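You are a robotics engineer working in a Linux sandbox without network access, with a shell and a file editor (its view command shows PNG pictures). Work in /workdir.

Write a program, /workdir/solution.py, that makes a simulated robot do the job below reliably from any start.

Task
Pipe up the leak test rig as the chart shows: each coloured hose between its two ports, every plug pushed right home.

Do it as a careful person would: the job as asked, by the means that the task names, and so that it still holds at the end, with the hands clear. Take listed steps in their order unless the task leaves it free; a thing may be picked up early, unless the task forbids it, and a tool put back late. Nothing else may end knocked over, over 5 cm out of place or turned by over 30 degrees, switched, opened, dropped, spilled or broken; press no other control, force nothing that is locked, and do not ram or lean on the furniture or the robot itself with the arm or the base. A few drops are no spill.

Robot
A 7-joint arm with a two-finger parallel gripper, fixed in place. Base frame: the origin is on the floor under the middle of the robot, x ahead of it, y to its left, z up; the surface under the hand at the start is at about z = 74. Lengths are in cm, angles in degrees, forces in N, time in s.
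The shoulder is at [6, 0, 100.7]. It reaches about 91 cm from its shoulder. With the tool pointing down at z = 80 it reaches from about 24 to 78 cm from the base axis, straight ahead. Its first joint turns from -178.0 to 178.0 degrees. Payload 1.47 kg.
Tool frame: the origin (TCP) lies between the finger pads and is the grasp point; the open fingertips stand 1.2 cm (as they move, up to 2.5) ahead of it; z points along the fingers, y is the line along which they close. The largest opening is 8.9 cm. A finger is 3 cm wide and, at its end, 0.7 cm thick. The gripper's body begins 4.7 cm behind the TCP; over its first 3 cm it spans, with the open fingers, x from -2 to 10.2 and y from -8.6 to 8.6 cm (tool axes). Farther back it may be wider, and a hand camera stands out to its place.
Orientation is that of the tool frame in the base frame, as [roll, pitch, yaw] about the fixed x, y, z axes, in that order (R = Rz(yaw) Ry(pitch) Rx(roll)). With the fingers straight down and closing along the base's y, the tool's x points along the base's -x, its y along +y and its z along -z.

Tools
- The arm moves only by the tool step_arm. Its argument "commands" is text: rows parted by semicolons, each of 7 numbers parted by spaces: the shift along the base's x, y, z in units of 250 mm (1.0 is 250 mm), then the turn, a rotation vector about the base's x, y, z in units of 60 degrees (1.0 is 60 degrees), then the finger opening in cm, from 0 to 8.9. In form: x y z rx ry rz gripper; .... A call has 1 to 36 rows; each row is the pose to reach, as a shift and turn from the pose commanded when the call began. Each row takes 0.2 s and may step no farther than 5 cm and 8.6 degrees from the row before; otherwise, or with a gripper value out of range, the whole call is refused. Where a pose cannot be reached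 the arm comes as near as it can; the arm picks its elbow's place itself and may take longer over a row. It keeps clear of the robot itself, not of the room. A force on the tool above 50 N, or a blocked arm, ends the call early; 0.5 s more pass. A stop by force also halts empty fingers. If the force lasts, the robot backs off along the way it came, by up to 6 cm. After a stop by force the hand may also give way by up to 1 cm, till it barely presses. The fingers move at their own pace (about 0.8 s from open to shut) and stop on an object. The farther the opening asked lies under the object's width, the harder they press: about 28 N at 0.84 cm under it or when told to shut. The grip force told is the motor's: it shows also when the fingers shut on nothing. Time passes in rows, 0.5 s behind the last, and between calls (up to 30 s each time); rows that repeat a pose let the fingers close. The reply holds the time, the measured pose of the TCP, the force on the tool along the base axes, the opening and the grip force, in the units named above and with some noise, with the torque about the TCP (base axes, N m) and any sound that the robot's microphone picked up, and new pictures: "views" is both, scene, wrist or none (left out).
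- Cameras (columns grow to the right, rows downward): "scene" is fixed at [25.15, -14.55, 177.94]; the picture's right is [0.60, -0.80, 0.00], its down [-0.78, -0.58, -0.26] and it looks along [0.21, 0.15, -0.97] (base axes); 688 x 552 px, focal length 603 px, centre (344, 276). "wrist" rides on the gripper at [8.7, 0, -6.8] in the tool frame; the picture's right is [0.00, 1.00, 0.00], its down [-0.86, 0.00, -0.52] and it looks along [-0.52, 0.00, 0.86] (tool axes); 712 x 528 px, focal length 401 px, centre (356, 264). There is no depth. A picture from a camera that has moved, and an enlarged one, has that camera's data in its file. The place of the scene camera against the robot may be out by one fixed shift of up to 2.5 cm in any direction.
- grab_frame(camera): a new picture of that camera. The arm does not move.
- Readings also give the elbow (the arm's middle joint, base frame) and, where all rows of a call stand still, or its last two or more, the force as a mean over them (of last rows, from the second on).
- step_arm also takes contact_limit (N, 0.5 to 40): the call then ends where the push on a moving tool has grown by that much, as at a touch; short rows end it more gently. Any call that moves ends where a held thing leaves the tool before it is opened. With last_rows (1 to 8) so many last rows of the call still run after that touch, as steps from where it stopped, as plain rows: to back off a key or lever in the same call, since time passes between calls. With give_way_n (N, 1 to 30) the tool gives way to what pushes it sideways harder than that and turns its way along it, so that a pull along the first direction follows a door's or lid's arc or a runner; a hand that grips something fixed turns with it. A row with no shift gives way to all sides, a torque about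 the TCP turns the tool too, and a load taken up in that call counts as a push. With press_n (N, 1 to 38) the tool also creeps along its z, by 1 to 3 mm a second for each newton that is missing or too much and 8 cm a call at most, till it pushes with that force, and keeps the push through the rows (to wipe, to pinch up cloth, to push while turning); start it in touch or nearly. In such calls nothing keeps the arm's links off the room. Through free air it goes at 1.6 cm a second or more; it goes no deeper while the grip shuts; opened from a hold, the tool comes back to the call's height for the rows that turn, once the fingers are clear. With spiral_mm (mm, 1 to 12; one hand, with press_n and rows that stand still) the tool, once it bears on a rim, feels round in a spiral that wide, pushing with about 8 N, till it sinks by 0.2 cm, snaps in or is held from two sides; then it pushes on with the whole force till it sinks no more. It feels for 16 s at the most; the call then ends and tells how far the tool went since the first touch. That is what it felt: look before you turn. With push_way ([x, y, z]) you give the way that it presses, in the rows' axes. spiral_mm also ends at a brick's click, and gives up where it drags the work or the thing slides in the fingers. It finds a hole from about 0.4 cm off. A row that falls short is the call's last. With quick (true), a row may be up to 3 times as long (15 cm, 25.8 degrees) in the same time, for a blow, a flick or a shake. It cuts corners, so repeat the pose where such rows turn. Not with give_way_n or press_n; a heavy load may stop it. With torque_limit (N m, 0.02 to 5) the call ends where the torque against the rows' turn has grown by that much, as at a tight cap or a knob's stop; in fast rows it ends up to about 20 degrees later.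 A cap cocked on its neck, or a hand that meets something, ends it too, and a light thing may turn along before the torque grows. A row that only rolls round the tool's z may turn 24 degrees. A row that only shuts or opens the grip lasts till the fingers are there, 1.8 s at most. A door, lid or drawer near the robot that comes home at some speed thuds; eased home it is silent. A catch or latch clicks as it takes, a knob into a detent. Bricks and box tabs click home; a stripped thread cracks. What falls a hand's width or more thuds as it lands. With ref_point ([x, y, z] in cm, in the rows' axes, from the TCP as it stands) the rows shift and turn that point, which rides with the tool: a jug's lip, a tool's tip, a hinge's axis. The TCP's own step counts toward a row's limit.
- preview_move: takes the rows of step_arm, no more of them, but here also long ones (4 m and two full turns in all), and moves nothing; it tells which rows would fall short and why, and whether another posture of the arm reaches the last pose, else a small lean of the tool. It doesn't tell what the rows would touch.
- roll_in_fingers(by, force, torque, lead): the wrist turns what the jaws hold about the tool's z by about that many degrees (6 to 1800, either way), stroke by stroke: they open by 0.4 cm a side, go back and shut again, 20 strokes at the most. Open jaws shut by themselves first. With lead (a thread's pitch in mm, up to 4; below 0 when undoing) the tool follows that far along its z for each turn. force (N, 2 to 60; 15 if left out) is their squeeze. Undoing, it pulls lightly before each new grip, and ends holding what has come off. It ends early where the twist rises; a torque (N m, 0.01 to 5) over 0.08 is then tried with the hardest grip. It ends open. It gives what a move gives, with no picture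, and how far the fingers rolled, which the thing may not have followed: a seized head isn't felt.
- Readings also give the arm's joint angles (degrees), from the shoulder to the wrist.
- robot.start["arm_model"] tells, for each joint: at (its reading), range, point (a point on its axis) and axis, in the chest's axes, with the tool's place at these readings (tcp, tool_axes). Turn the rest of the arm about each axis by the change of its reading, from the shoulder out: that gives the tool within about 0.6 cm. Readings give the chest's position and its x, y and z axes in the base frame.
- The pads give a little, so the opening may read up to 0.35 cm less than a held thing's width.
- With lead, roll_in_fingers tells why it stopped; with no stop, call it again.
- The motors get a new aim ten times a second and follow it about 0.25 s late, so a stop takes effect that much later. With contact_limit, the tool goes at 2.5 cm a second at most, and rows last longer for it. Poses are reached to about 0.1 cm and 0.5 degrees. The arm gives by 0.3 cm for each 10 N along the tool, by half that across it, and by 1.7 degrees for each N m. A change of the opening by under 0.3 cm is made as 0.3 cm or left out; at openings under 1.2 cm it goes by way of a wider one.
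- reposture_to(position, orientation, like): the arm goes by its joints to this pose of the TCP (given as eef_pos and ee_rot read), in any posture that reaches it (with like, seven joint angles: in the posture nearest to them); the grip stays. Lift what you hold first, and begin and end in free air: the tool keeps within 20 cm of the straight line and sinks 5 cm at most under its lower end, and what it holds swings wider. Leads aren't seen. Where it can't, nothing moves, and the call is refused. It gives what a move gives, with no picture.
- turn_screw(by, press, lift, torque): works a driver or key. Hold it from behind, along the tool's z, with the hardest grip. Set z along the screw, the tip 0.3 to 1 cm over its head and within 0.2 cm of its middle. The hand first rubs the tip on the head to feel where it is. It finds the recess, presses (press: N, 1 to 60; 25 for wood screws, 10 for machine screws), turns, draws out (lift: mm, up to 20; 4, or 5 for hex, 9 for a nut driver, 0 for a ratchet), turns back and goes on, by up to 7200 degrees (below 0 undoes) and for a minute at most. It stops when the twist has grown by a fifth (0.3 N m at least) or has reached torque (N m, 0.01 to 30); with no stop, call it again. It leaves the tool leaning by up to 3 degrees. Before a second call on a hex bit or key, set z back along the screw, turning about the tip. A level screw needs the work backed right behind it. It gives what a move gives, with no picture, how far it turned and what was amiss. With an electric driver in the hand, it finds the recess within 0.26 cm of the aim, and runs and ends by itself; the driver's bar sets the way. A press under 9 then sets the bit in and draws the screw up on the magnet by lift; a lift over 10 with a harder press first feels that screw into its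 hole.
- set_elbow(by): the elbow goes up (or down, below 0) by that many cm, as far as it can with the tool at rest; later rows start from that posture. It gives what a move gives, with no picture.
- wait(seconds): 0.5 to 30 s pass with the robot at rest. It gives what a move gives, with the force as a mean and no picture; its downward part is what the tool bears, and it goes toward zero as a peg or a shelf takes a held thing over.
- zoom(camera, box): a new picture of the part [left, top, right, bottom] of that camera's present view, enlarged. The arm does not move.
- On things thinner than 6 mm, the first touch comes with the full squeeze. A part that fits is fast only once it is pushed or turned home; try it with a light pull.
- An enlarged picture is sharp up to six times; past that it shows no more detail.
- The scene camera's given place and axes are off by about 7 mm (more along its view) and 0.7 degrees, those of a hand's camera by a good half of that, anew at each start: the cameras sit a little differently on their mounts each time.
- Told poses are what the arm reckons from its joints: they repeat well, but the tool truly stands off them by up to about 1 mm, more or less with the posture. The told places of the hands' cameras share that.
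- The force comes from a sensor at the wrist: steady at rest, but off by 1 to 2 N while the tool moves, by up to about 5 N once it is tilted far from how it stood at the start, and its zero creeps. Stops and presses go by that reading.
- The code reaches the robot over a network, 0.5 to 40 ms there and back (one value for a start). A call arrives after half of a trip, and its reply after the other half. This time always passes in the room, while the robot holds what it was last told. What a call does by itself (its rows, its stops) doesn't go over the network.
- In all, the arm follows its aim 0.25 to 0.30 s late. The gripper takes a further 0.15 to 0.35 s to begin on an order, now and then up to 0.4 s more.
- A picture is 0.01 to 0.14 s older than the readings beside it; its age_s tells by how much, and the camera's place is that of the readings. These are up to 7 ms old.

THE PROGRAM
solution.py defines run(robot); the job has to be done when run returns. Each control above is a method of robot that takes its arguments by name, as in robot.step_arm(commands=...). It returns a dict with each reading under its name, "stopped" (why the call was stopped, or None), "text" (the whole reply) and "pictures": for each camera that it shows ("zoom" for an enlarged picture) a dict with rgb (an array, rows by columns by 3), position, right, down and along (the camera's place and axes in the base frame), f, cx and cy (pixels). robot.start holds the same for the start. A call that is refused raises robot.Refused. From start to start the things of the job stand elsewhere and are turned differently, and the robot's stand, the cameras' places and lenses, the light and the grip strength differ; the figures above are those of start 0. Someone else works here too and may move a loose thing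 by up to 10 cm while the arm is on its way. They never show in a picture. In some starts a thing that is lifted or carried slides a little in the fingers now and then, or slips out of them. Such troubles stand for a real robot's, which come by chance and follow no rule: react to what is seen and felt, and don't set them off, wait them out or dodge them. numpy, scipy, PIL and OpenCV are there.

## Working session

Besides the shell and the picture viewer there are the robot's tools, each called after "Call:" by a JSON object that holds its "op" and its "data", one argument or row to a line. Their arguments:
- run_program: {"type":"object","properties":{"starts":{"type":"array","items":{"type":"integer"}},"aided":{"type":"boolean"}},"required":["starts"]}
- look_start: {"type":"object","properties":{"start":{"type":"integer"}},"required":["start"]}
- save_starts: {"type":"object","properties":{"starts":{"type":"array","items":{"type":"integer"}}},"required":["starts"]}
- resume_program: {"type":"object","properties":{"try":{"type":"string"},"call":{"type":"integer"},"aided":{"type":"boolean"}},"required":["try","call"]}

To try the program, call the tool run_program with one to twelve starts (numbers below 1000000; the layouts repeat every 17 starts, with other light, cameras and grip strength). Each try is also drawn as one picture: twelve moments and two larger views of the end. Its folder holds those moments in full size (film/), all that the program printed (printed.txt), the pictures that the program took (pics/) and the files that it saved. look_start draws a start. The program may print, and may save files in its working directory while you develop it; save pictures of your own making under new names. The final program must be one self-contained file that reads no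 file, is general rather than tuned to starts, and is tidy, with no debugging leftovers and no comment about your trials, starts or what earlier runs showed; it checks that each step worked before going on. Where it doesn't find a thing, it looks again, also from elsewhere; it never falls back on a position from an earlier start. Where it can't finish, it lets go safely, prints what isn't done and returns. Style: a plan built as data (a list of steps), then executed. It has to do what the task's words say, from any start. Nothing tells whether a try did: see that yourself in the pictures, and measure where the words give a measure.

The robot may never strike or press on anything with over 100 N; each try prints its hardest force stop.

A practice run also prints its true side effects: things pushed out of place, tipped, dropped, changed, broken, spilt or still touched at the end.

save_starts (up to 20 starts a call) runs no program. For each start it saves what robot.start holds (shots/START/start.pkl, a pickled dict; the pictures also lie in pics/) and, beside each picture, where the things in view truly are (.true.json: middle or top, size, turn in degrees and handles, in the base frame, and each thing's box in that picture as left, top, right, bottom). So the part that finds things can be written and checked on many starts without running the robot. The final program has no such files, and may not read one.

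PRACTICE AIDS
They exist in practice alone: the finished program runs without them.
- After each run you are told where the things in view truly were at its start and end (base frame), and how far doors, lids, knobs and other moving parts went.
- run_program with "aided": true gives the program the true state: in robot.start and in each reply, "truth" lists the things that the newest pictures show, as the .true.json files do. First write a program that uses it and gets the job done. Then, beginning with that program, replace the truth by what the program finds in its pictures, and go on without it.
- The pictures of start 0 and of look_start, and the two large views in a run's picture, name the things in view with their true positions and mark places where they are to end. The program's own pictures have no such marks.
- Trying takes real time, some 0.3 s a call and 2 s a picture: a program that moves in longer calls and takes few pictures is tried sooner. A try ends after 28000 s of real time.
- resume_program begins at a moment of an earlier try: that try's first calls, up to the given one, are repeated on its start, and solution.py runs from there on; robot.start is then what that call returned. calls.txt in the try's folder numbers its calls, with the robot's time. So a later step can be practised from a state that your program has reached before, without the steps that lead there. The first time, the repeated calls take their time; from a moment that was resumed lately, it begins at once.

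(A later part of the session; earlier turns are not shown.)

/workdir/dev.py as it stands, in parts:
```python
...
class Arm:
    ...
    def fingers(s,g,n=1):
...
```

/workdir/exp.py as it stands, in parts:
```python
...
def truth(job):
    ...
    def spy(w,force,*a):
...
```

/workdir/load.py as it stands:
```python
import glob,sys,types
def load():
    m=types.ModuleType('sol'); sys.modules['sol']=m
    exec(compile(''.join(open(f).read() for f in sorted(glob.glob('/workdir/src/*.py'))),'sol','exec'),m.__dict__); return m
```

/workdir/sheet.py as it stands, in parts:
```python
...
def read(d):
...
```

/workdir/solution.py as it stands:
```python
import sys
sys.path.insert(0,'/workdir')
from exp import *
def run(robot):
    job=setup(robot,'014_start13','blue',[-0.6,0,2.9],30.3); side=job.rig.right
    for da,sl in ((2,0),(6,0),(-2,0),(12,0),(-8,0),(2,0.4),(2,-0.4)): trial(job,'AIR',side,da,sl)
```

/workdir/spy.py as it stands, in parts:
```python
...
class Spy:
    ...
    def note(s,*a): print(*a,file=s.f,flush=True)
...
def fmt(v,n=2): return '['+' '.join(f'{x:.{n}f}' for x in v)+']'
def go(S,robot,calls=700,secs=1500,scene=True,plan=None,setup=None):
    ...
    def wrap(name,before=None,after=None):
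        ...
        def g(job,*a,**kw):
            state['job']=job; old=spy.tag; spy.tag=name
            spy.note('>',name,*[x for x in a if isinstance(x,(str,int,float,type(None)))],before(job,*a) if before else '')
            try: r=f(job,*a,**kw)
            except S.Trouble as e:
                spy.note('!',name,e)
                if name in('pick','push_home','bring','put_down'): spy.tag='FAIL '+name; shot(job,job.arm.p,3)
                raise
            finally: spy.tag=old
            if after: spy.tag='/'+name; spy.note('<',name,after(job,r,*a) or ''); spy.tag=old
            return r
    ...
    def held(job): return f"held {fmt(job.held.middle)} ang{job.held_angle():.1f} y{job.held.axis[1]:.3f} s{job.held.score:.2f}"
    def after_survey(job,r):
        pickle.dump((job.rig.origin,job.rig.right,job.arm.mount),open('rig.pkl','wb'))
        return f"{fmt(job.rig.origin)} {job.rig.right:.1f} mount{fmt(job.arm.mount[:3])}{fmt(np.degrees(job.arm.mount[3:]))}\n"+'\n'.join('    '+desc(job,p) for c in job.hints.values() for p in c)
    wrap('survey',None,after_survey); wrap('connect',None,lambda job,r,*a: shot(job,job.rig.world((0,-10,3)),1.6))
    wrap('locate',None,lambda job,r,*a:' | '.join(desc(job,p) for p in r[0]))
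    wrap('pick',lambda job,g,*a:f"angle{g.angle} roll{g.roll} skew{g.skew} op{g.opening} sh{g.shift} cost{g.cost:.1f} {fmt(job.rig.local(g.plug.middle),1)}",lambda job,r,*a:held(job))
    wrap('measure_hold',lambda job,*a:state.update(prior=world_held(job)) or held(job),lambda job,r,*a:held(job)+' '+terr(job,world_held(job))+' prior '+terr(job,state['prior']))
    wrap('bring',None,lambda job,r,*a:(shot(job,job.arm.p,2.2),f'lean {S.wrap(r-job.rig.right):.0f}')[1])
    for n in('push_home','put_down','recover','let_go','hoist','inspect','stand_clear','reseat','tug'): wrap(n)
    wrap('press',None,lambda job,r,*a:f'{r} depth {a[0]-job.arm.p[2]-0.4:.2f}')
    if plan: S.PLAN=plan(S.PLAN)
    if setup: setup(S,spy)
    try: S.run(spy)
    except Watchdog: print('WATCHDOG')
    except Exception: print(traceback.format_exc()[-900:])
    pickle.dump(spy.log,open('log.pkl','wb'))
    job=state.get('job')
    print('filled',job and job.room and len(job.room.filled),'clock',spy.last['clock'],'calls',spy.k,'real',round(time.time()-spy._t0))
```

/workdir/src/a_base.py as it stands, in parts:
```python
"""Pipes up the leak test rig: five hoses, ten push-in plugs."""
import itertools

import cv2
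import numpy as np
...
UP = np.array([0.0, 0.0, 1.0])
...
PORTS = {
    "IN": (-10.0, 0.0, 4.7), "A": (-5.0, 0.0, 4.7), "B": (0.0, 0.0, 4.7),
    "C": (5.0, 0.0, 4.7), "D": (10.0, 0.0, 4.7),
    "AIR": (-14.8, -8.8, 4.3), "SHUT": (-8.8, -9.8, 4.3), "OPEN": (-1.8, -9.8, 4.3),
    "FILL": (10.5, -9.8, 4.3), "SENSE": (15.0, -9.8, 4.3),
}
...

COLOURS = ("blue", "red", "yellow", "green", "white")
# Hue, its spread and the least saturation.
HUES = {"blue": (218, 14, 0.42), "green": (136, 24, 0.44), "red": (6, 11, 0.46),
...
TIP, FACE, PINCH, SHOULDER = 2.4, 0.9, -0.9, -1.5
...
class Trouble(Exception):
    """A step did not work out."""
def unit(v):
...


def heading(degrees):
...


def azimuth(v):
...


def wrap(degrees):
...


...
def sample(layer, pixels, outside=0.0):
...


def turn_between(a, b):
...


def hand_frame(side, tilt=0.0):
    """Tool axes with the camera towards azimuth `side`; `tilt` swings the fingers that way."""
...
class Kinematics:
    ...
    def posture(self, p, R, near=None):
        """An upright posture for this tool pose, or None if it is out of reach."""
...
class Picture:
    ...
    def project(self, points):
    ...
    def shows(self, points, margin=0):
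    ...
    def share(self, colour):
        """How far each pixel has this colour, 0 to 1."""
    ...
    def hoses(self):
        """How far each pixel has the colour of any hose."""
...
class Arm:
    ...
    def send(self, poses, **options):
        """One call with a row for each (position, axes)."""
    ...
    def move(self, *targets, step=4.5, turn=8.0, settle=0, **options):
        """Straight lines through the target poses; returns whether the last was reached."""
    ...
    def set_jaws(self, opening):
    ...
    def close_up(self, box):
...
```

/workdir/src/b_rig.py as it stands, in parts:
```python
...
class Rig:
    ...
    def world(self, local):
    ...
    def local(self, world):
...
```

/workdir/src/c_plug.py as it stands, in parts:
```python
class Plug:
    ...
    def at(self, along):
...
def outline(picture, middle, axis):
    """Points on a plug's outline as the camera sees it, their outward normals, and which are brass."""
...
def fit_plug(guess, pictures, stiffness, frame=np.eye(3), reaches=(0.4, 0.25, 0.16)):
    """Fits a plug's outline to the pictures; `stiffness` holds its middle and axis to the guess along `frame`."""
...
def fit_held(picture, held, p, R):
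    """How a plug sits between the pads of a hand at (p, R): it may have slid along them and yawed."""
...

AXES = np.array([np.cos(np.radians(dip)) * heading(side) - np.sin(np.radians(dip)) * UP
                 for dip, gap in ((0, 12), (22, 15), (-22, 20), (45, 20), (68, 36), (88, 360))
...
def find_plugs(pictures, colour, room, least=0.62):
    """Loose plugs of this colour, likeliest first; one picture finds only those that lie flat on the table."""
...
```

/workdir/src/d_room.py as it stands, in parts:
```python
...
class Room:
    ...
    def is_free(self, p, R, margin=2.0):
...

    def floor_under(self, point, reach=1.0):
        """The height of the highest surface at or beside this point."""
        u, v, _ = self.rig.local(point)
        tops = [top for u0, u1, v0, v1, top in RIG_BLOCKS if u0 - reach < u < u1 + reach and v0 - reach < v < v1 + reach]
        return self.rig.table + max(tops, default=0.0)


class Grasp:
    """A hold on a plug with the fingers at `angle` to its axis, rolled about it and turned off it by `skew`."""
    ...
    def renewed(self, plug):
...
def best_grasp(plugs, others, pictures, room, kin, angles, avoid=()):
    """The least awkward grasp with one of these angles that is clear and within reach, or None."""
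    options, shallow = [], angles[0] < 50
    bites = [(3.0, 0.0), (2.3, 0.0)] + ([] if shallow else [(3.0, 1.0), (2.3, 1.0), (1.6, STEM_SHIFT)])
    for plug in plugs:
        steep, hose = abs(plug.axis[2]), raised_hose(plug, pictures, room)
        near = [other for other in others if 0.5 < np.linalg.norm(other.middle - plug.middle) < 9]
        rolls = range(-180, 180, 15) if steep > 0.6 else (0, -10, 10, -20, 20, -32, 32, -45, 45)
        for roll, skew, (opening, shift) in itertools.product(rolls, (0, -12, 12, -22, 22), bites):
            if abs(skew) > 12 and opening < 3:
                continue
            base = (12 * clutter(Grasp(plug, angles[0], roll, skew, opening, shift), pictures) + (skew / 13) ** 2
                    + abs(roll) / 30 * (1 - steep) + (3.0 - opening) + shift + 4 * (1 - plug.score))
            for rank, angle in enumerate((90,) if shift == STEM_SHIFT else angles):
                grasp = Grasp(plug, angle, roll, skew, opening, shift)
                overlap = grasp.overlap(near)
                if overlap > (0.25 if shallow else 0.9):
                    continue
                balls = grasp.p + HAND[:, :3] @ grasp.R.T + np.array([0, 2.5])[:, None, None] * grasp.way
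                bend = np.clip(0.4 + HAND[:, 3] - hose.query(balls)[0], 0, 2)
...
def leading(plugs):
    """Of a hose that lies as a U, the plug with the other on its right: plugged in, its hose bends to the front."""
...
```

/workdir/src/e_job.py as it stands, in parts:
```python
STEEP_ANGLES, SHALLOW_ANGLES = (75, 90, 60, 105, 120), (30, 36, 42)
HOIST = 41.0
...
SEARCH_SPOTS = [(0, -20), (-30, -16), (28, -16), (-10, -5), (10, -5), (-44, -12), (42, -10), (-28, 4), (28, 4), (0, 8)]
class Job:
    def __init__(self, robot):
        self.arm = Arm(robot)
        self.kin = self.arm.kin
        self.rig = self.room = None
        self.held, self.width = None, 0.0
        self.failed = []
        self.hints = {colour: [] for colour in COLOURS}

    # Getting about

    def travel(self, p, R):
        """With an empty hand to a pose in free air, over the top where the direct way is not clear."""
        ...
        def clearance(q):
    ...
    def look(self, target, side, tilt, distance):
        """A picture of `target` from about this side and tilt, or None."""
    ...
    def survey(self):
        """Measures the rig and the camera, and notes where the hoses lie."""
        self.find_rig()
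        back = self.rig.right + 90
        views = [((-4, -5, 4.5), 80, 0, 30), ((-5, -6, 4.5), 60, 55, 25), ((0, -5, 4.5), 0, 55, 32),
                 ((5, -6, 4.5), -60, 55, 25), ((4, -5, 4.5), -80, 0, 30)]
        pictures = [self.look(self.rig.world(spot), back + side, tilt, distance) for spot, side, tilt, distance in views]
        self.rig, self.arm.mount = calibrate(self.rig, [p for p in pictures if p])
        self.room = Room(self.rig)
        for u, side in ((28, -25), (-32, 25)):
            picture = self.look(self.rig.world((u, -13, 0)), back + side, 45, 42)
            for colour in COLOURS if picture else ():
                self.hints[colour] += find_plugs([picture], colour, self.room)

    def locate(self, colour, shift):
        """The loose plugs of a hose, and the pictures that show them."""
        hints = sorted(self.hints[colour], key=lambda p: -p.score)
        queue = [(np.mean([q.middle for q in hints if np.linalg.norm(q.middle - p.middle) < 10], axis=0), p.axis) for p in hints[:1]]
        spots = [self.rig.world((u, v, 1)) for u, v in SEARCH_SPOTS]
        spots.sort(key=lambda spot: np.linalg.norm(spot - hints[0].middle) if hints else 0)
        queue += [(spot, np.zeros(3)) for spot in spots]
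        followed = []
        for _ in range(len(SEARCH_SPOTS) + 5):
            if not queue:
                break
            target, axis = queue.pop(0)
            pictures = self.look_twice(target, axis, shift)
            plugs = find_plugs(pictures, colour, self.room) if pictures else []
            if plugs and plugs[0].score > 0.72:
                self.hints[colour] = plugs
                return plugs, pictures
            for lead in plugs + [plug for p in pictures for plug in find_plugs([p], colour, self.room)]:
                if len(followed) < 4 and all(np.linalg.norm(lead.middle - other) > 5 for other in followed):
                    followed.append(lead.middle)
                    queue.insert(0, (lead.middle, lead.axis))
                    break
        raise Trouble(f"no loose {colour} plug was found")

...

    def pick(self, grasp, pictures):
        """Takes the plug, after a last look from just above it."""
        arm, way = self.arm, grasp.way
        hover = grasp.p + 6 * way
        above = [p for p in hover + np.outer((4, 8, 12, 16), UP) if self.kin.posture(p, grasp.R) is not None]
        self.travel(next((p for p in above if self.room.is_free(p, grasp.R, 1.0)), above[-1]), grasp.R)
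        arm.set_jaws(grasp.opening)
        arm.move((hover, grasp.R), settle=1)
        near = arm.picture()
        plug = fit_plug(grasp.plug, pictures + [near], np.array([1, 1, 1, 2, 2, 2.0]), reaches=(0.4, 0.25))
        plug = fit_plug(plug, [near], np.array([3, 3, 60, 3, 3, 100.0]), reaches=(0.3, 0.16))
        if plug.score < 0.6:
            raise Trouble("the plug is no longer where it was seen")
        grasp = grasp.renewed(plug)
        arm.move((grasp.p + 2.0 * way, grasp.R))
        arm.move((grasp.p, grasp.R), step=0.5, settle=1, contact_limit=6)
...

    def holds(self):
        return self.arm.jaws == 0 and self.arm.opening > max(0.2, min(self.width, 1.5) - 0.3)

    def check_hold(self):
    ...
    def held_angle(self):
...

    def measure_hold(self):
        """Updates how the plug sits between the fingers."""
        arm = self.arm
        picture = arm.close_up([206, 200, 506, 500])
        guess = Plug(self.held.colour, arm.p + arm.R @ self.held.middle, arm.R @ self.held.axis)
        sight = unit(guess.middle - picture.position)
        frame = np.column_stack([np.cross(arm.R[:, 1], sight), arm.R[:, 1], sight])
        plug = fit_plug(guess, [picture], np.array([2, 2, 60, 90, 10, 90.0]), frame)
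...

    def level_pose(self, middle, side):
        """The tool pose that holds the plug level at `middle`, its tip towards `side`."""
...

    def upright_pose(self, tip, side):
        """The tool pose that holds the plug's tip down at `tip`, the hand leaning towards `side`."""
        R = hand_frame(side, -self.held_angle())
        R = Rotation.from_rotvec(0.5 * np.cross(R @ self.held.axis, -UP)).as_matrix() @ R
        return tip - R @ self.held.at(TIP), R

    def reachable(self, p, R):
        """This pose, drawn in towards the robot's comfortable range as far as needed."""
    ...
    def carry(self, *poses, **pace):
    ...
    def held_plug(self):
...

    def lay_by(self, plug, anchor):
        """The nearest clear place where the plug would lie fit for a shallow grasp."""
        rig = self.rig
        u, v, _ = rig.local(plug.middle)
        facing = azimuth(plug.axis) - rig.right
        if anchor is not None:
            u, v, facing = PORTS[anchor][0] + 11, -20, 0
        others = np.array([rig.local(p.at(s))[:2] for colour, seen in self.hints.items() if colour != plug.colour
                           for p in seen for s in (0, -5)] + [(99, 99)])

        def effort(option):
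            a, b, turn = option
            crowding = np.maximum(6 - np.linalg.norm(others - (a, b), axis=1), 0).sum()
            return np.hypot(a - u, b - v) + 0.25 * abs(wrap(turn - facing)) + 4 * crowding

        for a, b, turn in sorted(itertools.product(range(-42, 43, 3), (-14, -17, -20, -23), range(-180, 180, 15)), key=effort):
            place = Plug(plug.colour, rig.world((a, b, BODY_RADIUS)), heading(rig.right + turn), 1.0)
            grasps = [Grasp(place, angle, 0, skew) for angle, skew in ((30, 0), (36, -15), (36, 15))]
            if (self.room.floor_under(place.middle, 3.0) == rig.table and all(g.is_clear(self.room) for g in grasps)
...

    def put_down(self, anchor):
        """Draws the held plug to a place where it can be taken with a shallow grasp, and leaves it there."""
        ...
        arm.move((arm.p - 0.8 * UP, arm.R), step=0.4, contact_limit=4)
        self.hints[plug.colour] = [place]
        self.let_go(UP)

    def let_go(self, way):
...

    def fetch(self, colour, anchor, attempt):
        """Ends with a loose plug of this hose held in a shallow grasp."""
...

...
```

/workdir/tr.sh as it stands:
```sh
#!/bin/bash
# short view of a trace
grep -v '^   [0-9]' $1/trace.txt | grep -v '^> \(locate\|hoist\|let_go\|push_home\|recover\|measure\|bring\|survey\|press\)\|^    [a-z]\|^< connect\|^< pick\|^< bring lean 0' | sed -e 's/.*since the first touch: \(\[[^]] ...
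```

View /workdir/my/sheet.png

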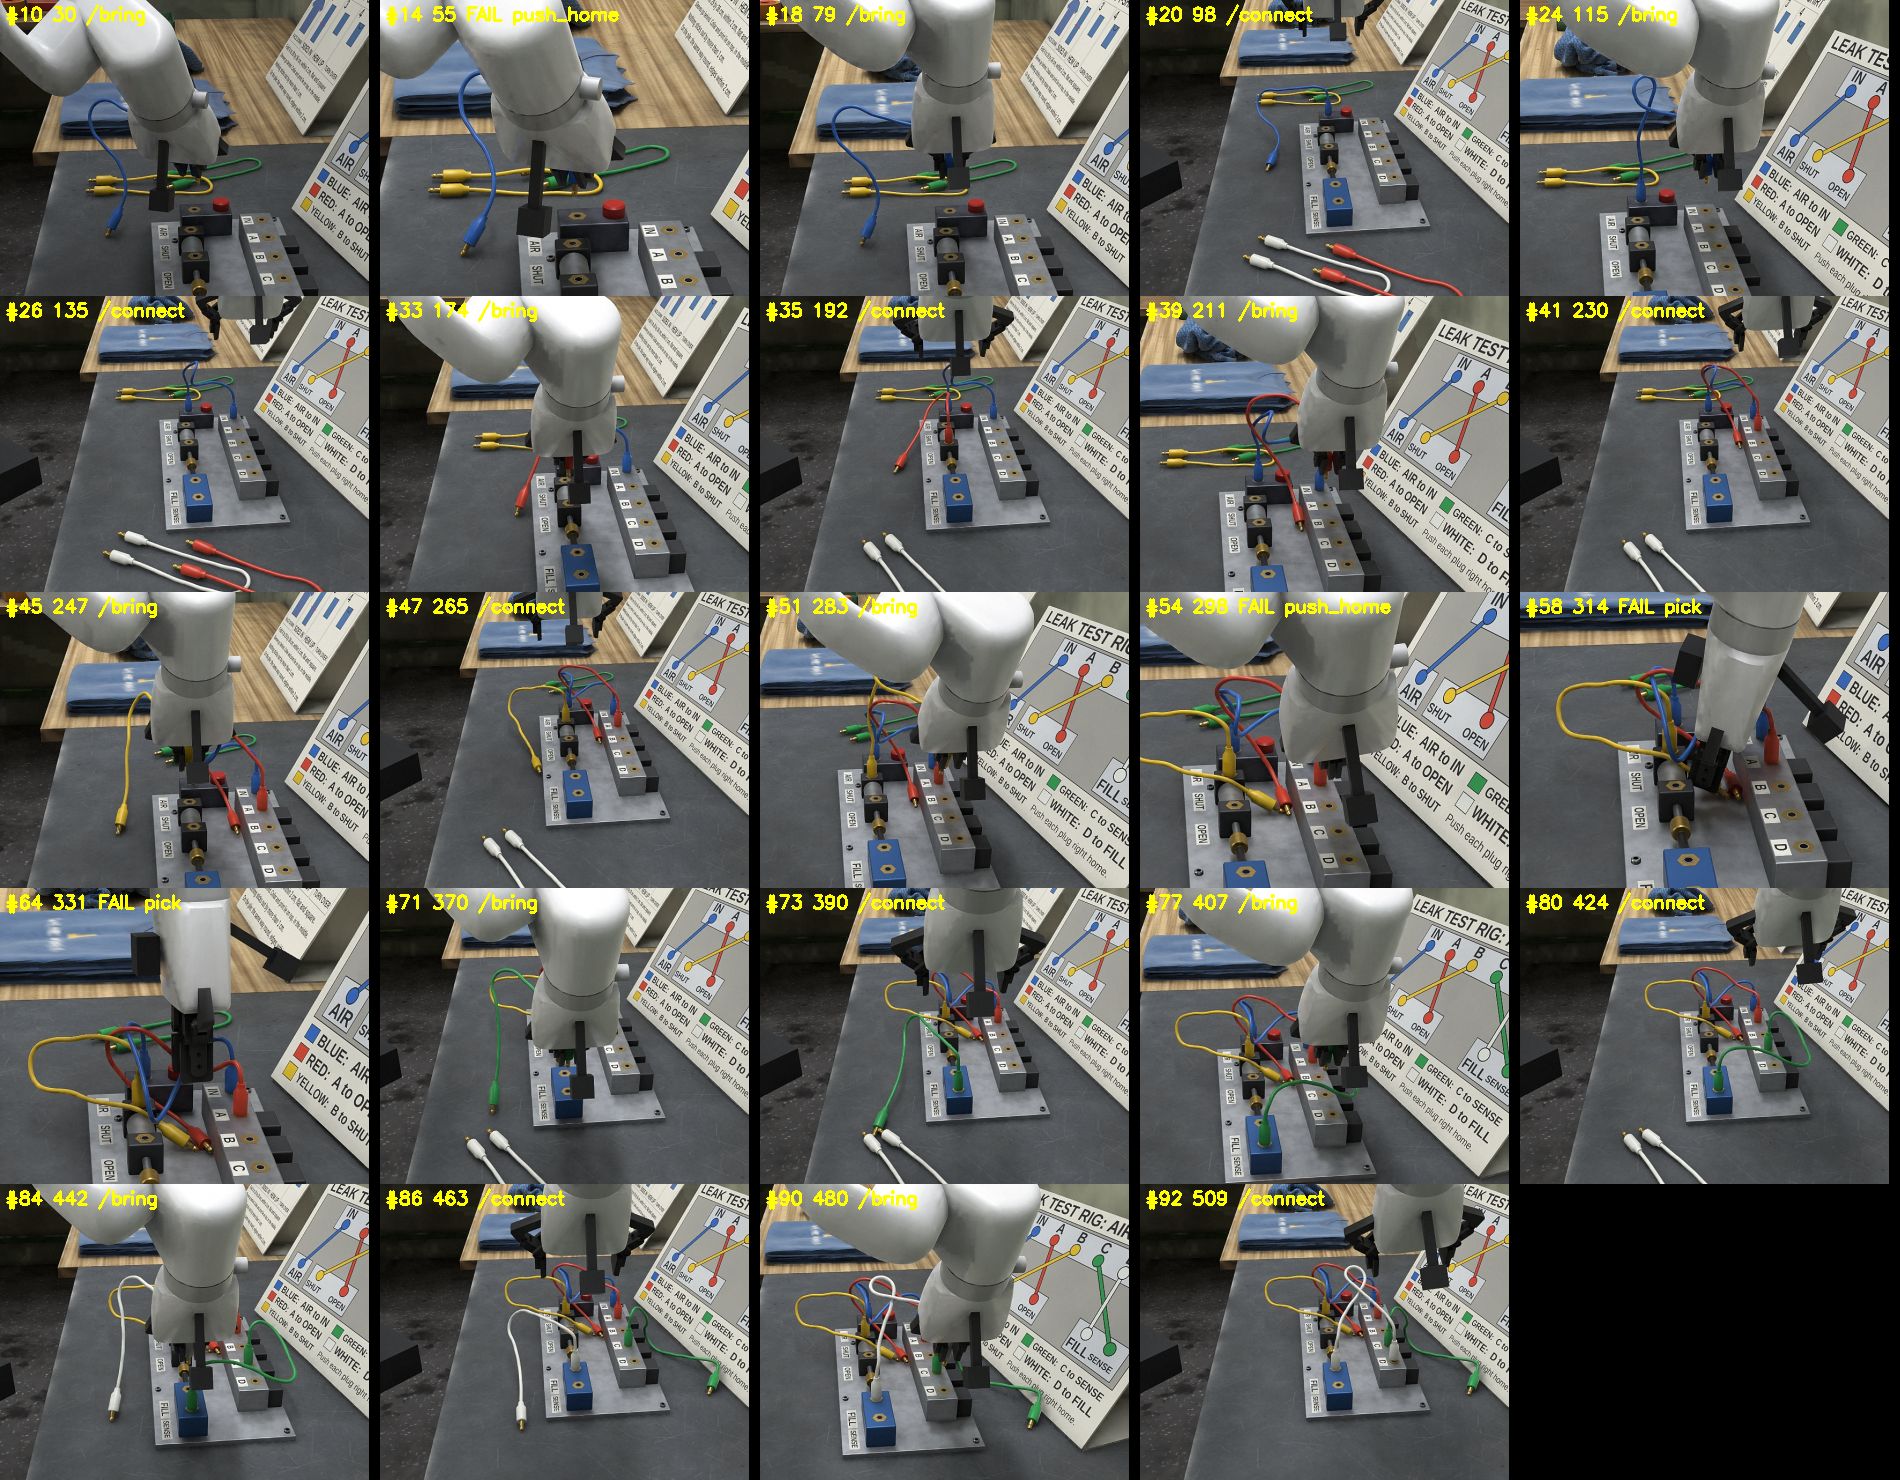

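```bash
cd /workdir; cp -r src my/src_old; python3 - <<'EOF'
import re
s=open('src/e_job.py').read()
def sub(a,b,cnt=1):
    global s
    assert s.count(a)>=1,a
    s=s.replace(a,b,cnt)
def between(a,b,new):
    global s
    i=s.index(a); j=s.index(b,i) if b else len(s)
    s=s[:i]+new+s[j:]

sub('''        self.hints = {colour: [] for colour in COLOURS}
''','''        self.hints = {colour: [] for colour in COLOURS}
        self.misses, self.landings = Counter(), Counter()
        self.proud = {}
        self.inspected = False
''')
between('    def locate(self','        followed = []','''    def locate(self, colour, anchor, shift):
        """The loose plugs of a hose, and the pictures that show them."""
        hints = sorted(self.hints[colour], key=lambda p: -p.score)
        queue = [(np.mean([q.middle for q in hints if np.linalg.norm(q.middle - p.middle) < 10], axis=0), p.axis) for p in hints[:1]]
        spots = SEARCH_SPOTS if anchor is None else [(PORTS[anchor][0] + u, -16) for u in (10, -8)]
        spots = [self.rig.world((u, v, 1)) for u, v in spots]
        spots.sort(key=lambda spot: np.linalg.norm(spot - hints[0].middle) if hints else 0)
        queue += [(spot, np.zeros(3)) for spot in spots]
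''')
sub('''            if plugs and plugs[0].score > 0.72:
''','''            if anchor is not None:
                plugs = [p for p in plugs if np.linalg.norm(p.middle - self.rig.port(anchor)) < HOSE_LENGTH]
            if plugs and plugs[0].score > 0.72:
''')
between('    def pick(self','    def holds(self','''    def hover(self, grasp):
        """Brings the open fingers to just above a grasp."""
        spot = grasp.p + 6 * grasp.way
        above = [p for p in spot + np.outer((4, 8, 12, 16), UP) if self.kin.posture(p, grasp.R) is not None]
        if not above:
            raise Trouble("out of reach")
        self.travel(next((p for p in above if self.room.is_free(p, grasp.R, 1.0)), above[-1]), grasp.R)
        self.arm.set_jaws(grasp.opening)
        self.arm.move((spot, grasp.R), settle=1)

    def grip(self, grasp):
        arm, plug = self.arm, grasp.plug
        arm.move((grasp.p + 2.0 * grasp.way, grasp.R))
        arm.move((grasp.p, grasp.R), step=0.5, settle=1, contact_limit=6)
        if np.linalg.norm(arm.p - grasp.p) > 0.5:
            raise Trouble("something is under the fingers")
        flat = np.array([1.0, 0.0, 1.0])
        self.held = Plug(plug.colour, (plug.middle - arm.p) @ arm.R * flat, plug.axis @ arm.R * flat)
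        arm.set_jaws(0.0)
        self.width = arm.opening
        if not (1.3 < self.width < 1.75 if grasp.angle < 50 else self.width > 0.3):
            raise Trouble("the fingers did not shut on the plug alone")

    def pick(self, grasp, pictures):
        """Takes a loose plug, after a last look from just above it."""
        self.hover(grasp)
        near = self.arm.picture()
        plug = fit_plug(grasp.plug, pictures + [near], np.array([1, 1, 1, 2, 2, 2.0]), reaches=(0.4, 0.25))
        plug = fit_plug(plug, [near], np.array([3, 3, 60, 3, 3, 100.0]), reaches=(0.3, 0.16))
        if plug.score < 0.6:
            raise Trouble("the plug is no longer where it was seen")
        self.grip(grasp.renewed(plug))
        self.hints[plug.colour] = [other for other in self.hints[plug.colour] if other is not grasp.plug]
        sag = Rotation.from_euler("y", 2, degrees=True)
        self.held = Plug(plug.colour, self.held.middle - 0.1 * np.cross([0, 1, 0], self.held.axis), sag.apply(self.held.axis))
        self.arm.move((self.arm.p + 8 * grasp.way, self.arm.R), step=2.5)
        self.check_hold()

    def unplug(self, colour, port):
        """Draws a plug out of its port."""
        arm = self.arm
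        plug = Plug(colour, self.rig.port(port) + (FACE + self.proud.get(port, 0.0)) * UP, -UP, 1.0)
        self.room.filled.remove(port)
        try:
            grasp = Grasp(plug, SHALLOW_ANGLES[0], -self.lean_for(port, SHALLOW_ANGLES[0]))
        finally:
            self.room.filled.add(port)
        self.hover(grasp)
        self.grip(grasp)
        self.room.filled.remove(port)
        self.proud.pop(port, None)
        arm.move((arm.p + 3 * UP, arm.R), step=0.4)
        arm.heard = ""
        self.check_hold()

''')
between('    def measure_hold(self','    def level_pose(self','''    def measure_hold(self):
        """Updates how the plug sits between the fingers."""
        seen = fit_held(self.arm.close_up([206, 200, 506, 500]), self.held, self.arm.p, self.arm.R)
        if seen.score > 2.8:
            self.held = seen

''')
sub("R = Rotation.from_rotvec(0.5 * np.cross(R @ self.held.axis, -UP))","R = Rotation.from_rotvec(np.cross(R @ self.held.axis, -UP))")
between('    def lay_by(self','        for a, b, turn in sorted(','''    def lay_by(self, plug, anchor):
        """The handiest clear place where the plug would lie fit for a shallow grasp."""
        rig = self.rig
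        u, v, _ = rig.local(plug.middle)
        others = np.array([rig.local(p.at(s))[:2] for colour, seen in self.hints.items()
                           for p in seen for s in (0, -1 if colour == plug.colour else -5)] + [(99, 99)])

        def effort(option):
            a, b, turn = option
            crowding = np.maximum(6 - np.linalg.norm(others - (a, b), axis=1), 0).sum()
            winding = abs(wrap(azimuth(rig.world((a, b, 0)) - self.kin.shoulder) - rig.right - turn) - self.arm.q[6])
            if anchor is None:
                return np.hypot(a - u, b - v) + 0.15 * winding + 3 * crowding
            outward = np.subtract((a, b), PORTS[anchor][:2])
            return (0.3 * np.hypot(a - u, b - v) + 0.08 * winding + 3 * crowding
                    + abs(np.linalg.norm(outward) - 15) + 0.15 * abs(wrap(turn - azimuth(outward))))

''')
sub("        self.hints[plug.colour] = [place]\n","        self.hints[plug.colour] = [place]\n")
between('    def fetch(self',None,'''    def fetch(self, colour, anchor):
        """Ends with a loose plug of this hose held in a shallow grasp."""
        misses = self.misses[colour]
        self.misses[colour] += 1
        for moves in range(3):
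            plugs, pictures = self.locate(colour, anchor, misses % 3)
            if anchor is not None and all(self.room.is_amid_rig(plug.middle) for plug in plugs):
                self.misses[colour] += 1
                raise Trouble("the plug lies amid the rig")
            others = plugs + [p for c in COLOURS if c != colour and self.hints[c] for p in find_plugs(pictures, c, self.room)]
            wanted = leading(plugs) if moves + misses < 2 else plugs
            for choice, angles in ((wanted, SHALLOW_ANGLES), (wanted, STEEP_ANGLES), (plugs, STEEP_ANGLES)):
                grasp = best_grasp(choice, others, pictures, self.room, self.kin, angles, self.failed)
                if grasp is not None:
                    break
            else:
                raise Trouble("the plug cannot be reached")
            self.failed.append(grasp)
            self.pick(grasp, pictures)
            self.failed.pop()
            if angles is SHALLOW_ANGLES:
                self.misses[colour] = 0
                return
            self.put_down(anchor)
        raise Trouble("the plug does not lie fit for a grasp")

    # Plugging in

    def lean_for(self, port, angle):
        """The side towards which the hand leans at this port: in reach, and with the camera clear of hoses."""
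        plug = Plug("", self.rig.port(port) + FACE * UP, -UP)

        def awkwardness(turn):
            grasp = Grasp(plug, angle, -self.rig.right - turn)
            q = self.kin.posture(grasp.p, grasp.R)
            if q is None or abs(q[6]) > 165:
                return np.inf
            squeeze = max(0, 1.5 - self.room.clearance(grasp.p, grasp.R))
            return abs(turn + 5) / 40 + 3 * squeeze + 1.5 * self.room.crowding(port, turn)

        return self.rig.right + min((0, -20, -40, -60, 20, -80, 180, -160, -140), key=awkwardness)

    def lay_free_end(self, colour, port):
        """Lifts a whole hose and lowers it so that its free end comes to lie in front of the rig."""
        arm, rig = self.arm, self.rig
        a, b, c = rig.local(arm.p)
        farther = 2.5 * (self.landings[colour] % 3)
        u, v = PORTS[port][0] + 2 + farther, -15 - farther
        self.landings[colour] += 1
        first = (a, b, HOIST) if self.room.is_amid_rig(arm.p, 4.0) else (a, b + 4, 30)
        self.carry((rig.world(first), arm.R), (rig.world((0.9 * a, -16, HOIST)), arm.R),
                   self.upright_pose(rig.world((u, v, HOIST - 5)), rig.right), ease=5)
        self.hints[colour] = [Plug(colour, rig.world((u + 4, v - 2, 1)), heading(rig.right), 1.0)]
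        self.carry(self.upright_pose(rig.world((u, v, 15)), rig.right), step=2.5)

    def bring(self, port, anchor):
        """Carries the held plug to just above its port, round the hose's other end so as not to wind it."""
        rig, side = self.rig, self.lean_for(port, self.held_angle())
        u, v, w = PORTS[port]
        path = [((u, v, w + 4), side)]
        if anchor is not None:
            a, b, _ = PORTS[anchor]
            facing = azimuth(self.arm.p - self.kin.shoulder) - self.arm.q[6] - rig.right
            self.carry((rig.world((a + 3 * heading(facing)[0], min(b, v) - 6, 21)), self.arm.R))
            path = [((a, b, 20) + 6 * heading(turn), rig.right + turn) for turn in (210, 150, 90) if turn < facing - 10]
            path += [(((a + u) / 2 + 2, (b + v) / 2 + (2 if path else -2), 20), side), ((u + 2, v, 17), side), ((u, v, w + 4), side)]
        self.carry(*[self.upright_pose(rig.world(spot), turn) for spot, turn in path], step=2.5)
        return side

    def press(self, weight, force, aim=None, R=None):
        """One short step towards pushing down with `force`; sideways the grip gives way, or else follows `aim`."""
        arm, pinch = self.arm, self.held.at(PINCH)
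        push, here = arm.force - weight, arm.p + arm.R @ pinch
        down = np.clip(0.05 * (force - push[2]), -0.5, 0.3)
        sideways = 0.045 * push if aim is None else 0.03 * push + 0.8 * (aim - here)
        shift = np.r_[np.clip(sideways[:2], -0.3, 0.3), -down]
        if push[2] > 3:
            shift -= 0.25 * down * unit(arm.p * [1, 1, 0])
        R = arm.R if R is None else R
        arm.send([(here + shift - R @ pinch, R)])
        if arm.reading["stopped"]:
            raise Trouble("the hand was stopped at the port")
        return (arm.force - weight)[2]

    def unload(self, weight):
        for _ in range(4):
            if self.press(weight, -3.0) < 4:
                break

    def enter(self, mouth, weight):
        """Sets the plug's stem into the bore; returns how far sideways the hand had to go for it."""
        arm, start = self.arm, self.arm.p
        for _ in range(8):
            if self.press(weight, 10.0) > 4.5 or start[2] - arm.p[2] > 1.7:
                break
        if start[2] - arm.p[2] < 0.72:
            arm.send([(arm.p, arm.R)] * 3, press_n=9, spiral_mm=5, push_way=[0, 0, -1])
        if not 0.6 < start[2] - arm.p[2] < 1.7 and "snap" not in arm.heard:
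            raise Trouble("the plug does not find the bore")
        return (arm.p - start) * [1, 1, 0]

    def rock_home(self, mouth, side, weight, offset):
        """Pushes firmly and rocks the plug in a widening spiral till it stands straight enough to snap in."""
        arm, pivot, level = self.arm, mouth - 0.5 * UP, hand_frame(side, -self.held_angle())
        offset = np.clip(offset @ heading(side), -0.5, 0.5) * heading(side)
        axes = np.array([heading(side - 90), heading(side + 180)])
        middle = np.degrees(np.cross(offset, UP) / 4.7)

        def rock(tilt, force):
            turn = Rotation.from_rotvec(middle + np.dot(tilt, axes), degrees=True).as_matrix()
            self.press(weight, force, pivot + turn @ (offset + 2.9 * UP), turn @ level)

        top = arm.p[2]
        for i, radius in enumerate(1.5 * np.sqrt(np.r_[[0] * 7, 1:28])):
            tilt = radius * np.array([1.15 * np.cos(2.3 * radius - 3.5), 0.85 * np.sin(2.3 * radius - 3.5)])
            rock(tilt, 20.0 if i < 22 else 22.0)
            if "snap" in arm.heard:
                for wiggle in ((0, 0), (1.5, 0), (0, 1.5), (-1.5, 0), (0, -1.5)):
                    rock(0.6 * tilt + wiggle, 20.0)
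                return
            if arm.p[2] < top - 1.5:
                break
        raise Trouble("the plug did not snap in")

    def push_home(self, port, side):
        arm, mouth = self.arm, self.rig.port(port)
        self.measure_hold()
        arm.move(self.upright_pose(mouth + 0.4 * UP, side), step=1.2, settle=2)
        weight = np.array(arm.reading.get("mean force", arm.force), float)
        arm.heard = arm.heard.replace("snap", "")
        try:
            self.rock_home(mouth, side, weight, self.enter(mouth, weight))
        finally:
            self.unload(weight)
        self.room.filled.add(port)
        self.let_go(unit(heading(side) + 0.8 * UP))

    # The steps of the plan

    def connect(self, colour, port, other):
        """Puts a plug of this hose into `port`; a free end that cannot be had is first laid out anew."""
        anchor = other if other in self.room.filled else None
        self.inspected = False
        try:
            if port in self.proud:
                self.unplug(colour, port)
            elif anchor is not None and self.misses[colour] >= 2:
                self.misses[colour] = 0
                self.unplug(colour, anchor)
                port, anchor = min(port, anchor, key=lambda name: PORTS[name][1]), None
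            else:
                self.fetch(colour, anchor)
            if anchor is None:
                self.lay_free_end(colour, port)
            self.push_home(port, self.bring(port, anchor))
            if anchor is not None:
                self.hints[colour] = []
        except Trouble:
            self.recover(anchor)
            raise
        finally:
            if "pop" in self.arm.heard:
                self.check_ports()

    def recover(self, anchor):
        """Empties the hand after a setback."""
        try:
            if self.held is not None and self.holds() and not self.room.is_at_plug(self.held_plug().middle):
                self.arm.move((self.arm.p + 6 * UP, self.arm.R), step=1.5)
                self.put_down(anchor)
        finally:
            if self.arm.jaws < 8:
                self.let_go(UP)

    def check_ports(self):
        """Looks whether the plugs that were put in are still there, and right home."""
        self.arm.heard = ""
        views = [((-6, -5, 6), 35), ((0, -5, 6), 0), ((6, -5, 6), -35)]
        pictures = [self.look(self.rig.world(spot), self.rig.right + 90 + side, 55, 28) for spot, side in views]
        for colour, *ports in CHART:
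            for port in self.room.filled.intersection(ports):
                lift = standing_lift([p for p in pictures if p], colour, self.rig.port(port))
                if lift is None:
                    self.room.filled.remove(port)
                elif lift > 0.45:
                    self.proud[port] = lift

    def inspect(self):
        self.check_ports()
        self.inspected = True

    def stand_clear(self):
        if self.rig is not None:
            self.travel(*self.reachable(self.rig.world((0, -18, 36)), hand_frame(self.rig.right + 90)))

    def is_done(self, name, *arguments):
        if name == "connect":
            return arguments[1] in self.room.filled and arguments[1] not in self.proud
        return self.surveyed if name == "survey" else self.inspected


PLAN = ([("survey",)]
        + [("connect", colour, *ports) for colour, front, back in CHART for ports in ((front, back), (back, front))]
        + [("inspect",)])
TRIES, TIME_LIMIT = 7, 3000.0


def run(robot):
    """Takes the first step of the plan that is not done, again and again, till none is left."""
    job, tries = Job(robot), Counter()
    while job.arm.reading["clock"] < TIME_LIMIT:
        steps = PLAN if job.surveyed else PLAN[:1]
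        step = next((s for s in steps if tries[s] < TRIES and not job.is_done(*s)), None)
        if step is None:
            break
        tries[step] += 1
        try:
            getattr(job, step[0])(*step[1:])
        except Trouble as trouble:
            print(f"{' '.join(step[:3])}: {trouble}")
    try:
        job.stand_clear()
    except Trouble as trouble:
        print(f"stand clear: {trouble}")
    left = [" ".join(step[:3]) for step in PLAN if not (job.surveyed and job.is_done(*step))]
    print("Not done: " + "; ".join(left) if left else "All five hoses are piped up.")
''')
sub("        self.inspected = False\n\n    # Getting","        self.surveyed = self.inspected = False\n\n    # Getting")
sub("                self.hints[colour] += find_plugs([picture], colour, self.room)\n","                self.hints[colour] += find_plugs([picture], colour, self.room)\n        self.surveyed = True\n")
open('src/e_job.py','w').write(s)

s=open('src/a_base.py').read()
sub("import itertools\n","import itertools\nfrom collections import Counter\n")
sub('''COLOURS = ("blue", "red", "yellow", "green", "white")
''','''# The rig's chart: each hose with its front and its back port.
CHART = [("blue", "AIR", "IN"), ("red", "OPEN", "A"), ("yellow", "SHUT", "B"),
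         ("green", "SENSE", "C"), ("white", "FILL", "D")]
COLOURS = [colour for colour, _, _ in CHART]
HOSE_LENGTH = 36.0
''')
open('src/a_base.py','w').write(s)

s=open('src/d_room.py').read()
sub('''    def floor_under(self''','''    def is_amid_rig(self, point, margin=0.0):
        """Whether this point is over the rig, behind its front ports."""
        u, v, _ = self.rig.local(point)
        return abs(u) < 18 + margin and v > -10 - margin

    def is_at_plug(self, point):
        return any(np.linalg.norm(point - self.rig.port(port) - FACE * UP) < 2 for port in self.filled)

    def crowding(self, port, turn):
        """How near the camera of a hand that leans this way at `port` comes to the hoses that are in."""
        tracks = [np.linspace(PORTS[ports[0]], PORTS[ports[-1]], 9)[:, :2] for ports in
                  ([name for name in pair if name in self.filled] for _, *pair in CHART) if ports]
        stalk = PORTS[port][:2] + np.outer((3, 5.5, 8, 10.5, 13), heading(turn)[:2])
        gaps = cKDTree(np.vstack(tracks + [(99, 99)])).query(stalk)[0]
        return np.maximum(1 - gaps / 4, 0).sum()

    def floor_under(self''')
sub("itertools.product(rolls, (0, -12, 12, -22, 22), bites)","itertools.product(rolls, (0, -6, 6, -12, 12) if shallow else (0, -12, 12, -22, 22), bites)")
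sub("+ (skew / 13) ** 2","+ (skew / (6 if shallow else 13)) ** 2")
open('src/d_room.py','w').write(s)

s=open('src/c_plug.py').read()
sub('''AXES = np.array''','''def standing_lift(pictures, colour, mouth):
    """How far above its seat a plug of this colour stands in a port, or None where there is none."""
    lifts, supports = np.arange(-0.4, 1.7, 0.1), []
    for picture in pictures:
        if picture.shows(mouth + np.outer((0, 5), UP), 8).all():
            points, normals, brass = outline(picture, mouth + FACE * UP, -UP)
            points, normals = points[~brass] + lifts[:, None, None] * UP, normals[~brass]
            inner, outer = (sample(picture.share(colour), picture.project(points + k * normals)) for k in (-0.18, 0.18))
            supports.append((inner - outer) @ (0.3 + np.abs(normals[:, 2])) / (0.3 + np.abs(normals[:, 2])).sum())
    if not supports:
        return 0.0
    support = np.mean(supports, axis=0)
    return None if support.max() < 0.2 else float(lifts[support.argmax()])


AXES = np.array''')
open('src/c_plug.py','w').write(s)
EOF
python3 - <<'EOF'
import sys; sys.path.insert(0,'/workdir')
from load import load; S=load(); import numpy as np
for side in (0,40,-90,170):
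    g=S.Grasp(S.Plug('',[50,0,80],-S.UP),30,-side); R=S.hand_frame(side,-30)
    print(side,S.turn_between(g.R,R),np.round((g.plug.middle-g.p)@g.R,2),np.round(g.way,2))
EOF
```

```text
0 0.0 [-0.51  0.    2.8 ] [0.45 0.   0.89]
40 0.0 [-0.51 -0.    2.8 ] [0.34 0.29 0.89]
-90 0.0 [-0.51 -0.    2.8 ] [ 0.   -0.45  0.89]
170 5.963540027744094e-16 [-0.51 -0.    2.8 ] [-0.44  0.08  0.89]
```

```bash
cd /workdir; python3 - <<'EOF'
s=open('src/e_job.py').read()
a='''        self.room.filled.remove(port)
        try:
            grasp = Grasp(plug, SHALLOW_ANGLES[0], -self.lean_for(port, SHALLOW_ANGLES[0]))
        finally:
            self.room.filled.add(port)
'''
assert a in s
s=s.replace(a,"        grasp = Grasp(plug, SHALLOW_ANGLES[0], -self.lean_for(port, SHALLOW_ANGLES[0]))\n")
open('src/e_job.py','w').write(s)
s=open('spy.py').read()
s=s.replace("for n in('push_home','put_down','recover','let_go','hoist','inspect','stand_clear','reseat','tug'): wrap(n)\n    wrap('press',None,lambda job,r,*a:f'{r} depth {a[0]-job.arm.p[2]-0.4:.2f}')",
"""for n in('push_home','put_down','recover','let_go','lay_free_end','inspect','stand_clear','unplug','check_ports','fetch'): wrap(n)
    wrap('enter',lambda job,*a:state.update(z=job.arm.p[2],k=spy.k) or '',lambda job,r,*a:f"sunk {state['z']-job.arm.p[2]:.2f} off{fmt(r@job.rig.axes)} n{spy.k-state['k']}")
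    wrap('rock_home',lambda job,*a:state.update(k=spy.k) or '',lambda job,r,*a:f"sunk {state['z']-job.arm.p[2]:.2f} n{spy.k-state['k']-5}")
    sl=S.standing_lift
    def lift(pics,colour,mouth):
        r=sl(pics,colour,mouth); tt=spy.truth.get(colour+' hose plug') or []
        t=min(tt,key=lambda t:np.linalg.norm(t['centre']-mouth),default=None)
        spy.note('  lift',colour,r if r is None else round(r,2),t and (fmt(t['centre']-mouth-[0,0,.9]),t['tilt'])); return r
    S.standing_lift=lift""")
s=s.replace("if name in('pick','push_home','bring','put_down')","if name in('pick','push_home','bring','put_down','lay_free_end','unplug','locate')")
s=s.replace("'clock',spy.last['clock']","job and job.proud,'clock',spy.last['clock']")
open('spy.py','w').write(s)
open('my/dev_solution.py','w').write('''import sys
sys.path.insert(0,'/workdir')
from load import load; S=load()
import spy
def run(robot): spy.go(S,robot,calls=1200,secs=2100)
''')
open('tr.sh','w').write(r'''#!/bin/bash
# short view of a trace
grep -v '^   [0-9]' $1/trace.txt | grep -v '^> \(locate\|lay_free\|let_go\|push_home\|recover\|measure\|bring\|survey\|enter\|rock\|fetch\|stand\|inspect\)\|^    [a-z]\|^< connect\|^< pick\|^< bring lean 0\|^! \(connect\|push_home\|fetch the plug\x27s\)\|TEXT' | sed -e 's/ prior err.*//' -e 's/^< measure_hold held//' -e 's/^< locate//' -e 's/^> pick/  pick/' -e 's/ err\[[^]]*\] yaw[-0-9]* tilt[0-9]*\/[0-9]* |/ |/' -e '/ az/s/ err\[.*//' -e 's/ yaw[-0-9]* tilt[0-9]*\// T/' -e 's/angle/a/;s/ roll/ r/;s/ skew/ k/;s/ op3.0//;s/ sh0.0//;/pick a/s/ \[.*//' -e 's/^< enter sunk/  enter/;s/^< rock_home sunk/  rock/;s/^< bring//' -e 's/^> connect \([a-z]*\) \([A-Z]*\) .*/\n\2:/' | tr '\n' '~' | sed -e 's/~~/\n/g' -e 's/~ */; /g' | cut -c1-${2:-900}; echo
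''')
EOF
cp my/dev_solution.py solution.py; python3 -c "
from load import load; S=load(); print(S.PLAN)"; ./tr.sh runs/014_start13 | head -5
```

```text
[('survey',), ('connect', 'blue', 'AIR', 'IN'), ('connect', 'blue', 'IN', 'AIR'), ('connect', 'red', 'OPEN', 'A'), ('connect', 'red', 'A', 'OPEN'), ('connect', 'yellow', 'SHUT', 'B'), ('connect', 'yellow', 'B', 'SHUT'), ('connect', 'green', 'SENSE', 'C'), ('connect', 'green', 'C', 'SENSE'), ('connect', 'white', 'FILL', 'D'), ('connect', 'white', 'D', 'FILL'), ('inspect',)]
< survey [47.83 44.69 73.99] -45.0 mount[-0.29 -0.03 -0.31][-0.04 -0.01 -0.13]
AIR:; blue [-25.0 -15.9 0.9] az-125 dip0 s1.00 | blue [-21.6 -18.3 0.9] az-124 dip0 s1.00; pick a42 r10 k-22 cost7.8; lean -20; [-0.10 -0.08 2.99] ang42.4 y-0.085 s0.67 err[-0.11 -0.15 0.04] T11; > press 83.23 ; < press False depth 0.29; [-0.17 -0.10 2.94] ang42.5 y-0.116 s0.96 err[0.02 -0.17 0.02] T2; [-0.23 -0.02 2.89] ang43.1 y-0.024 s0.97 err[-0.02 0.06 0.06] T11; > press 82.95 ; < press False depth 0.09; > put_down None ; blue [-24.4 -22.3 0.9] az172 dip1 s1.00 | blue [-22.6 -15.8 0.9] az158 dip2 s1.00; pick a30 r10 k0 cost0.5; [-0.60 -0.01 2.94] ang30.6 y-0.011 s0.88 err[0.00 0.02 -0.01] T3; > press 83.29 ; < press True depth 1.60
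IN:; blue [-2.6 -20.8 1.1] az-20 dip20 s0.96; pick a30 r0 k0 cost0.2; [-0.57 0.01 2.70] ang30.2 y0.008 s0.91 err[0.05 -0.05 0.01] T3; > press 83.49 ; < press True depth 1.51
OPEN:; red [21.9 -10.3 0.9] az-122 dip1 s1.00 | red [26.4 -12.3 0.9] az-119 dip4 s1.00; pick a75 r10 k0 cost0.4; > put_down None ; red [30.6 -22.7 1.0] az-84 dip4 s1.00 | red [39.2 -9.1 1.0] az13 dip4 s0.95; pick a36 r0 k0 cost0.9; [-0.44 0.00 2.72] ang36.0 y0.005 s0.87 err[0.08 -0.10 -0.00] T3; > press 83.11 ; < press True depth 1.55
A:; red [-0.4 -19.1 1.1] az-27 dip18 s1.00; pick a30 r32 k0 cost0.7; [-0.79 0.03 2.92] ang30.4 y0.031 s0.93 err[0.07 -0.02 0.03] T3; > press 83.57 ; < press True depth 1.47grep: warning: stray \ before x
```

```bash
cd /workdir; sed -i 's/\\|fetch the plug\\x27s//' tr.sh
```

```text
(no output)
```

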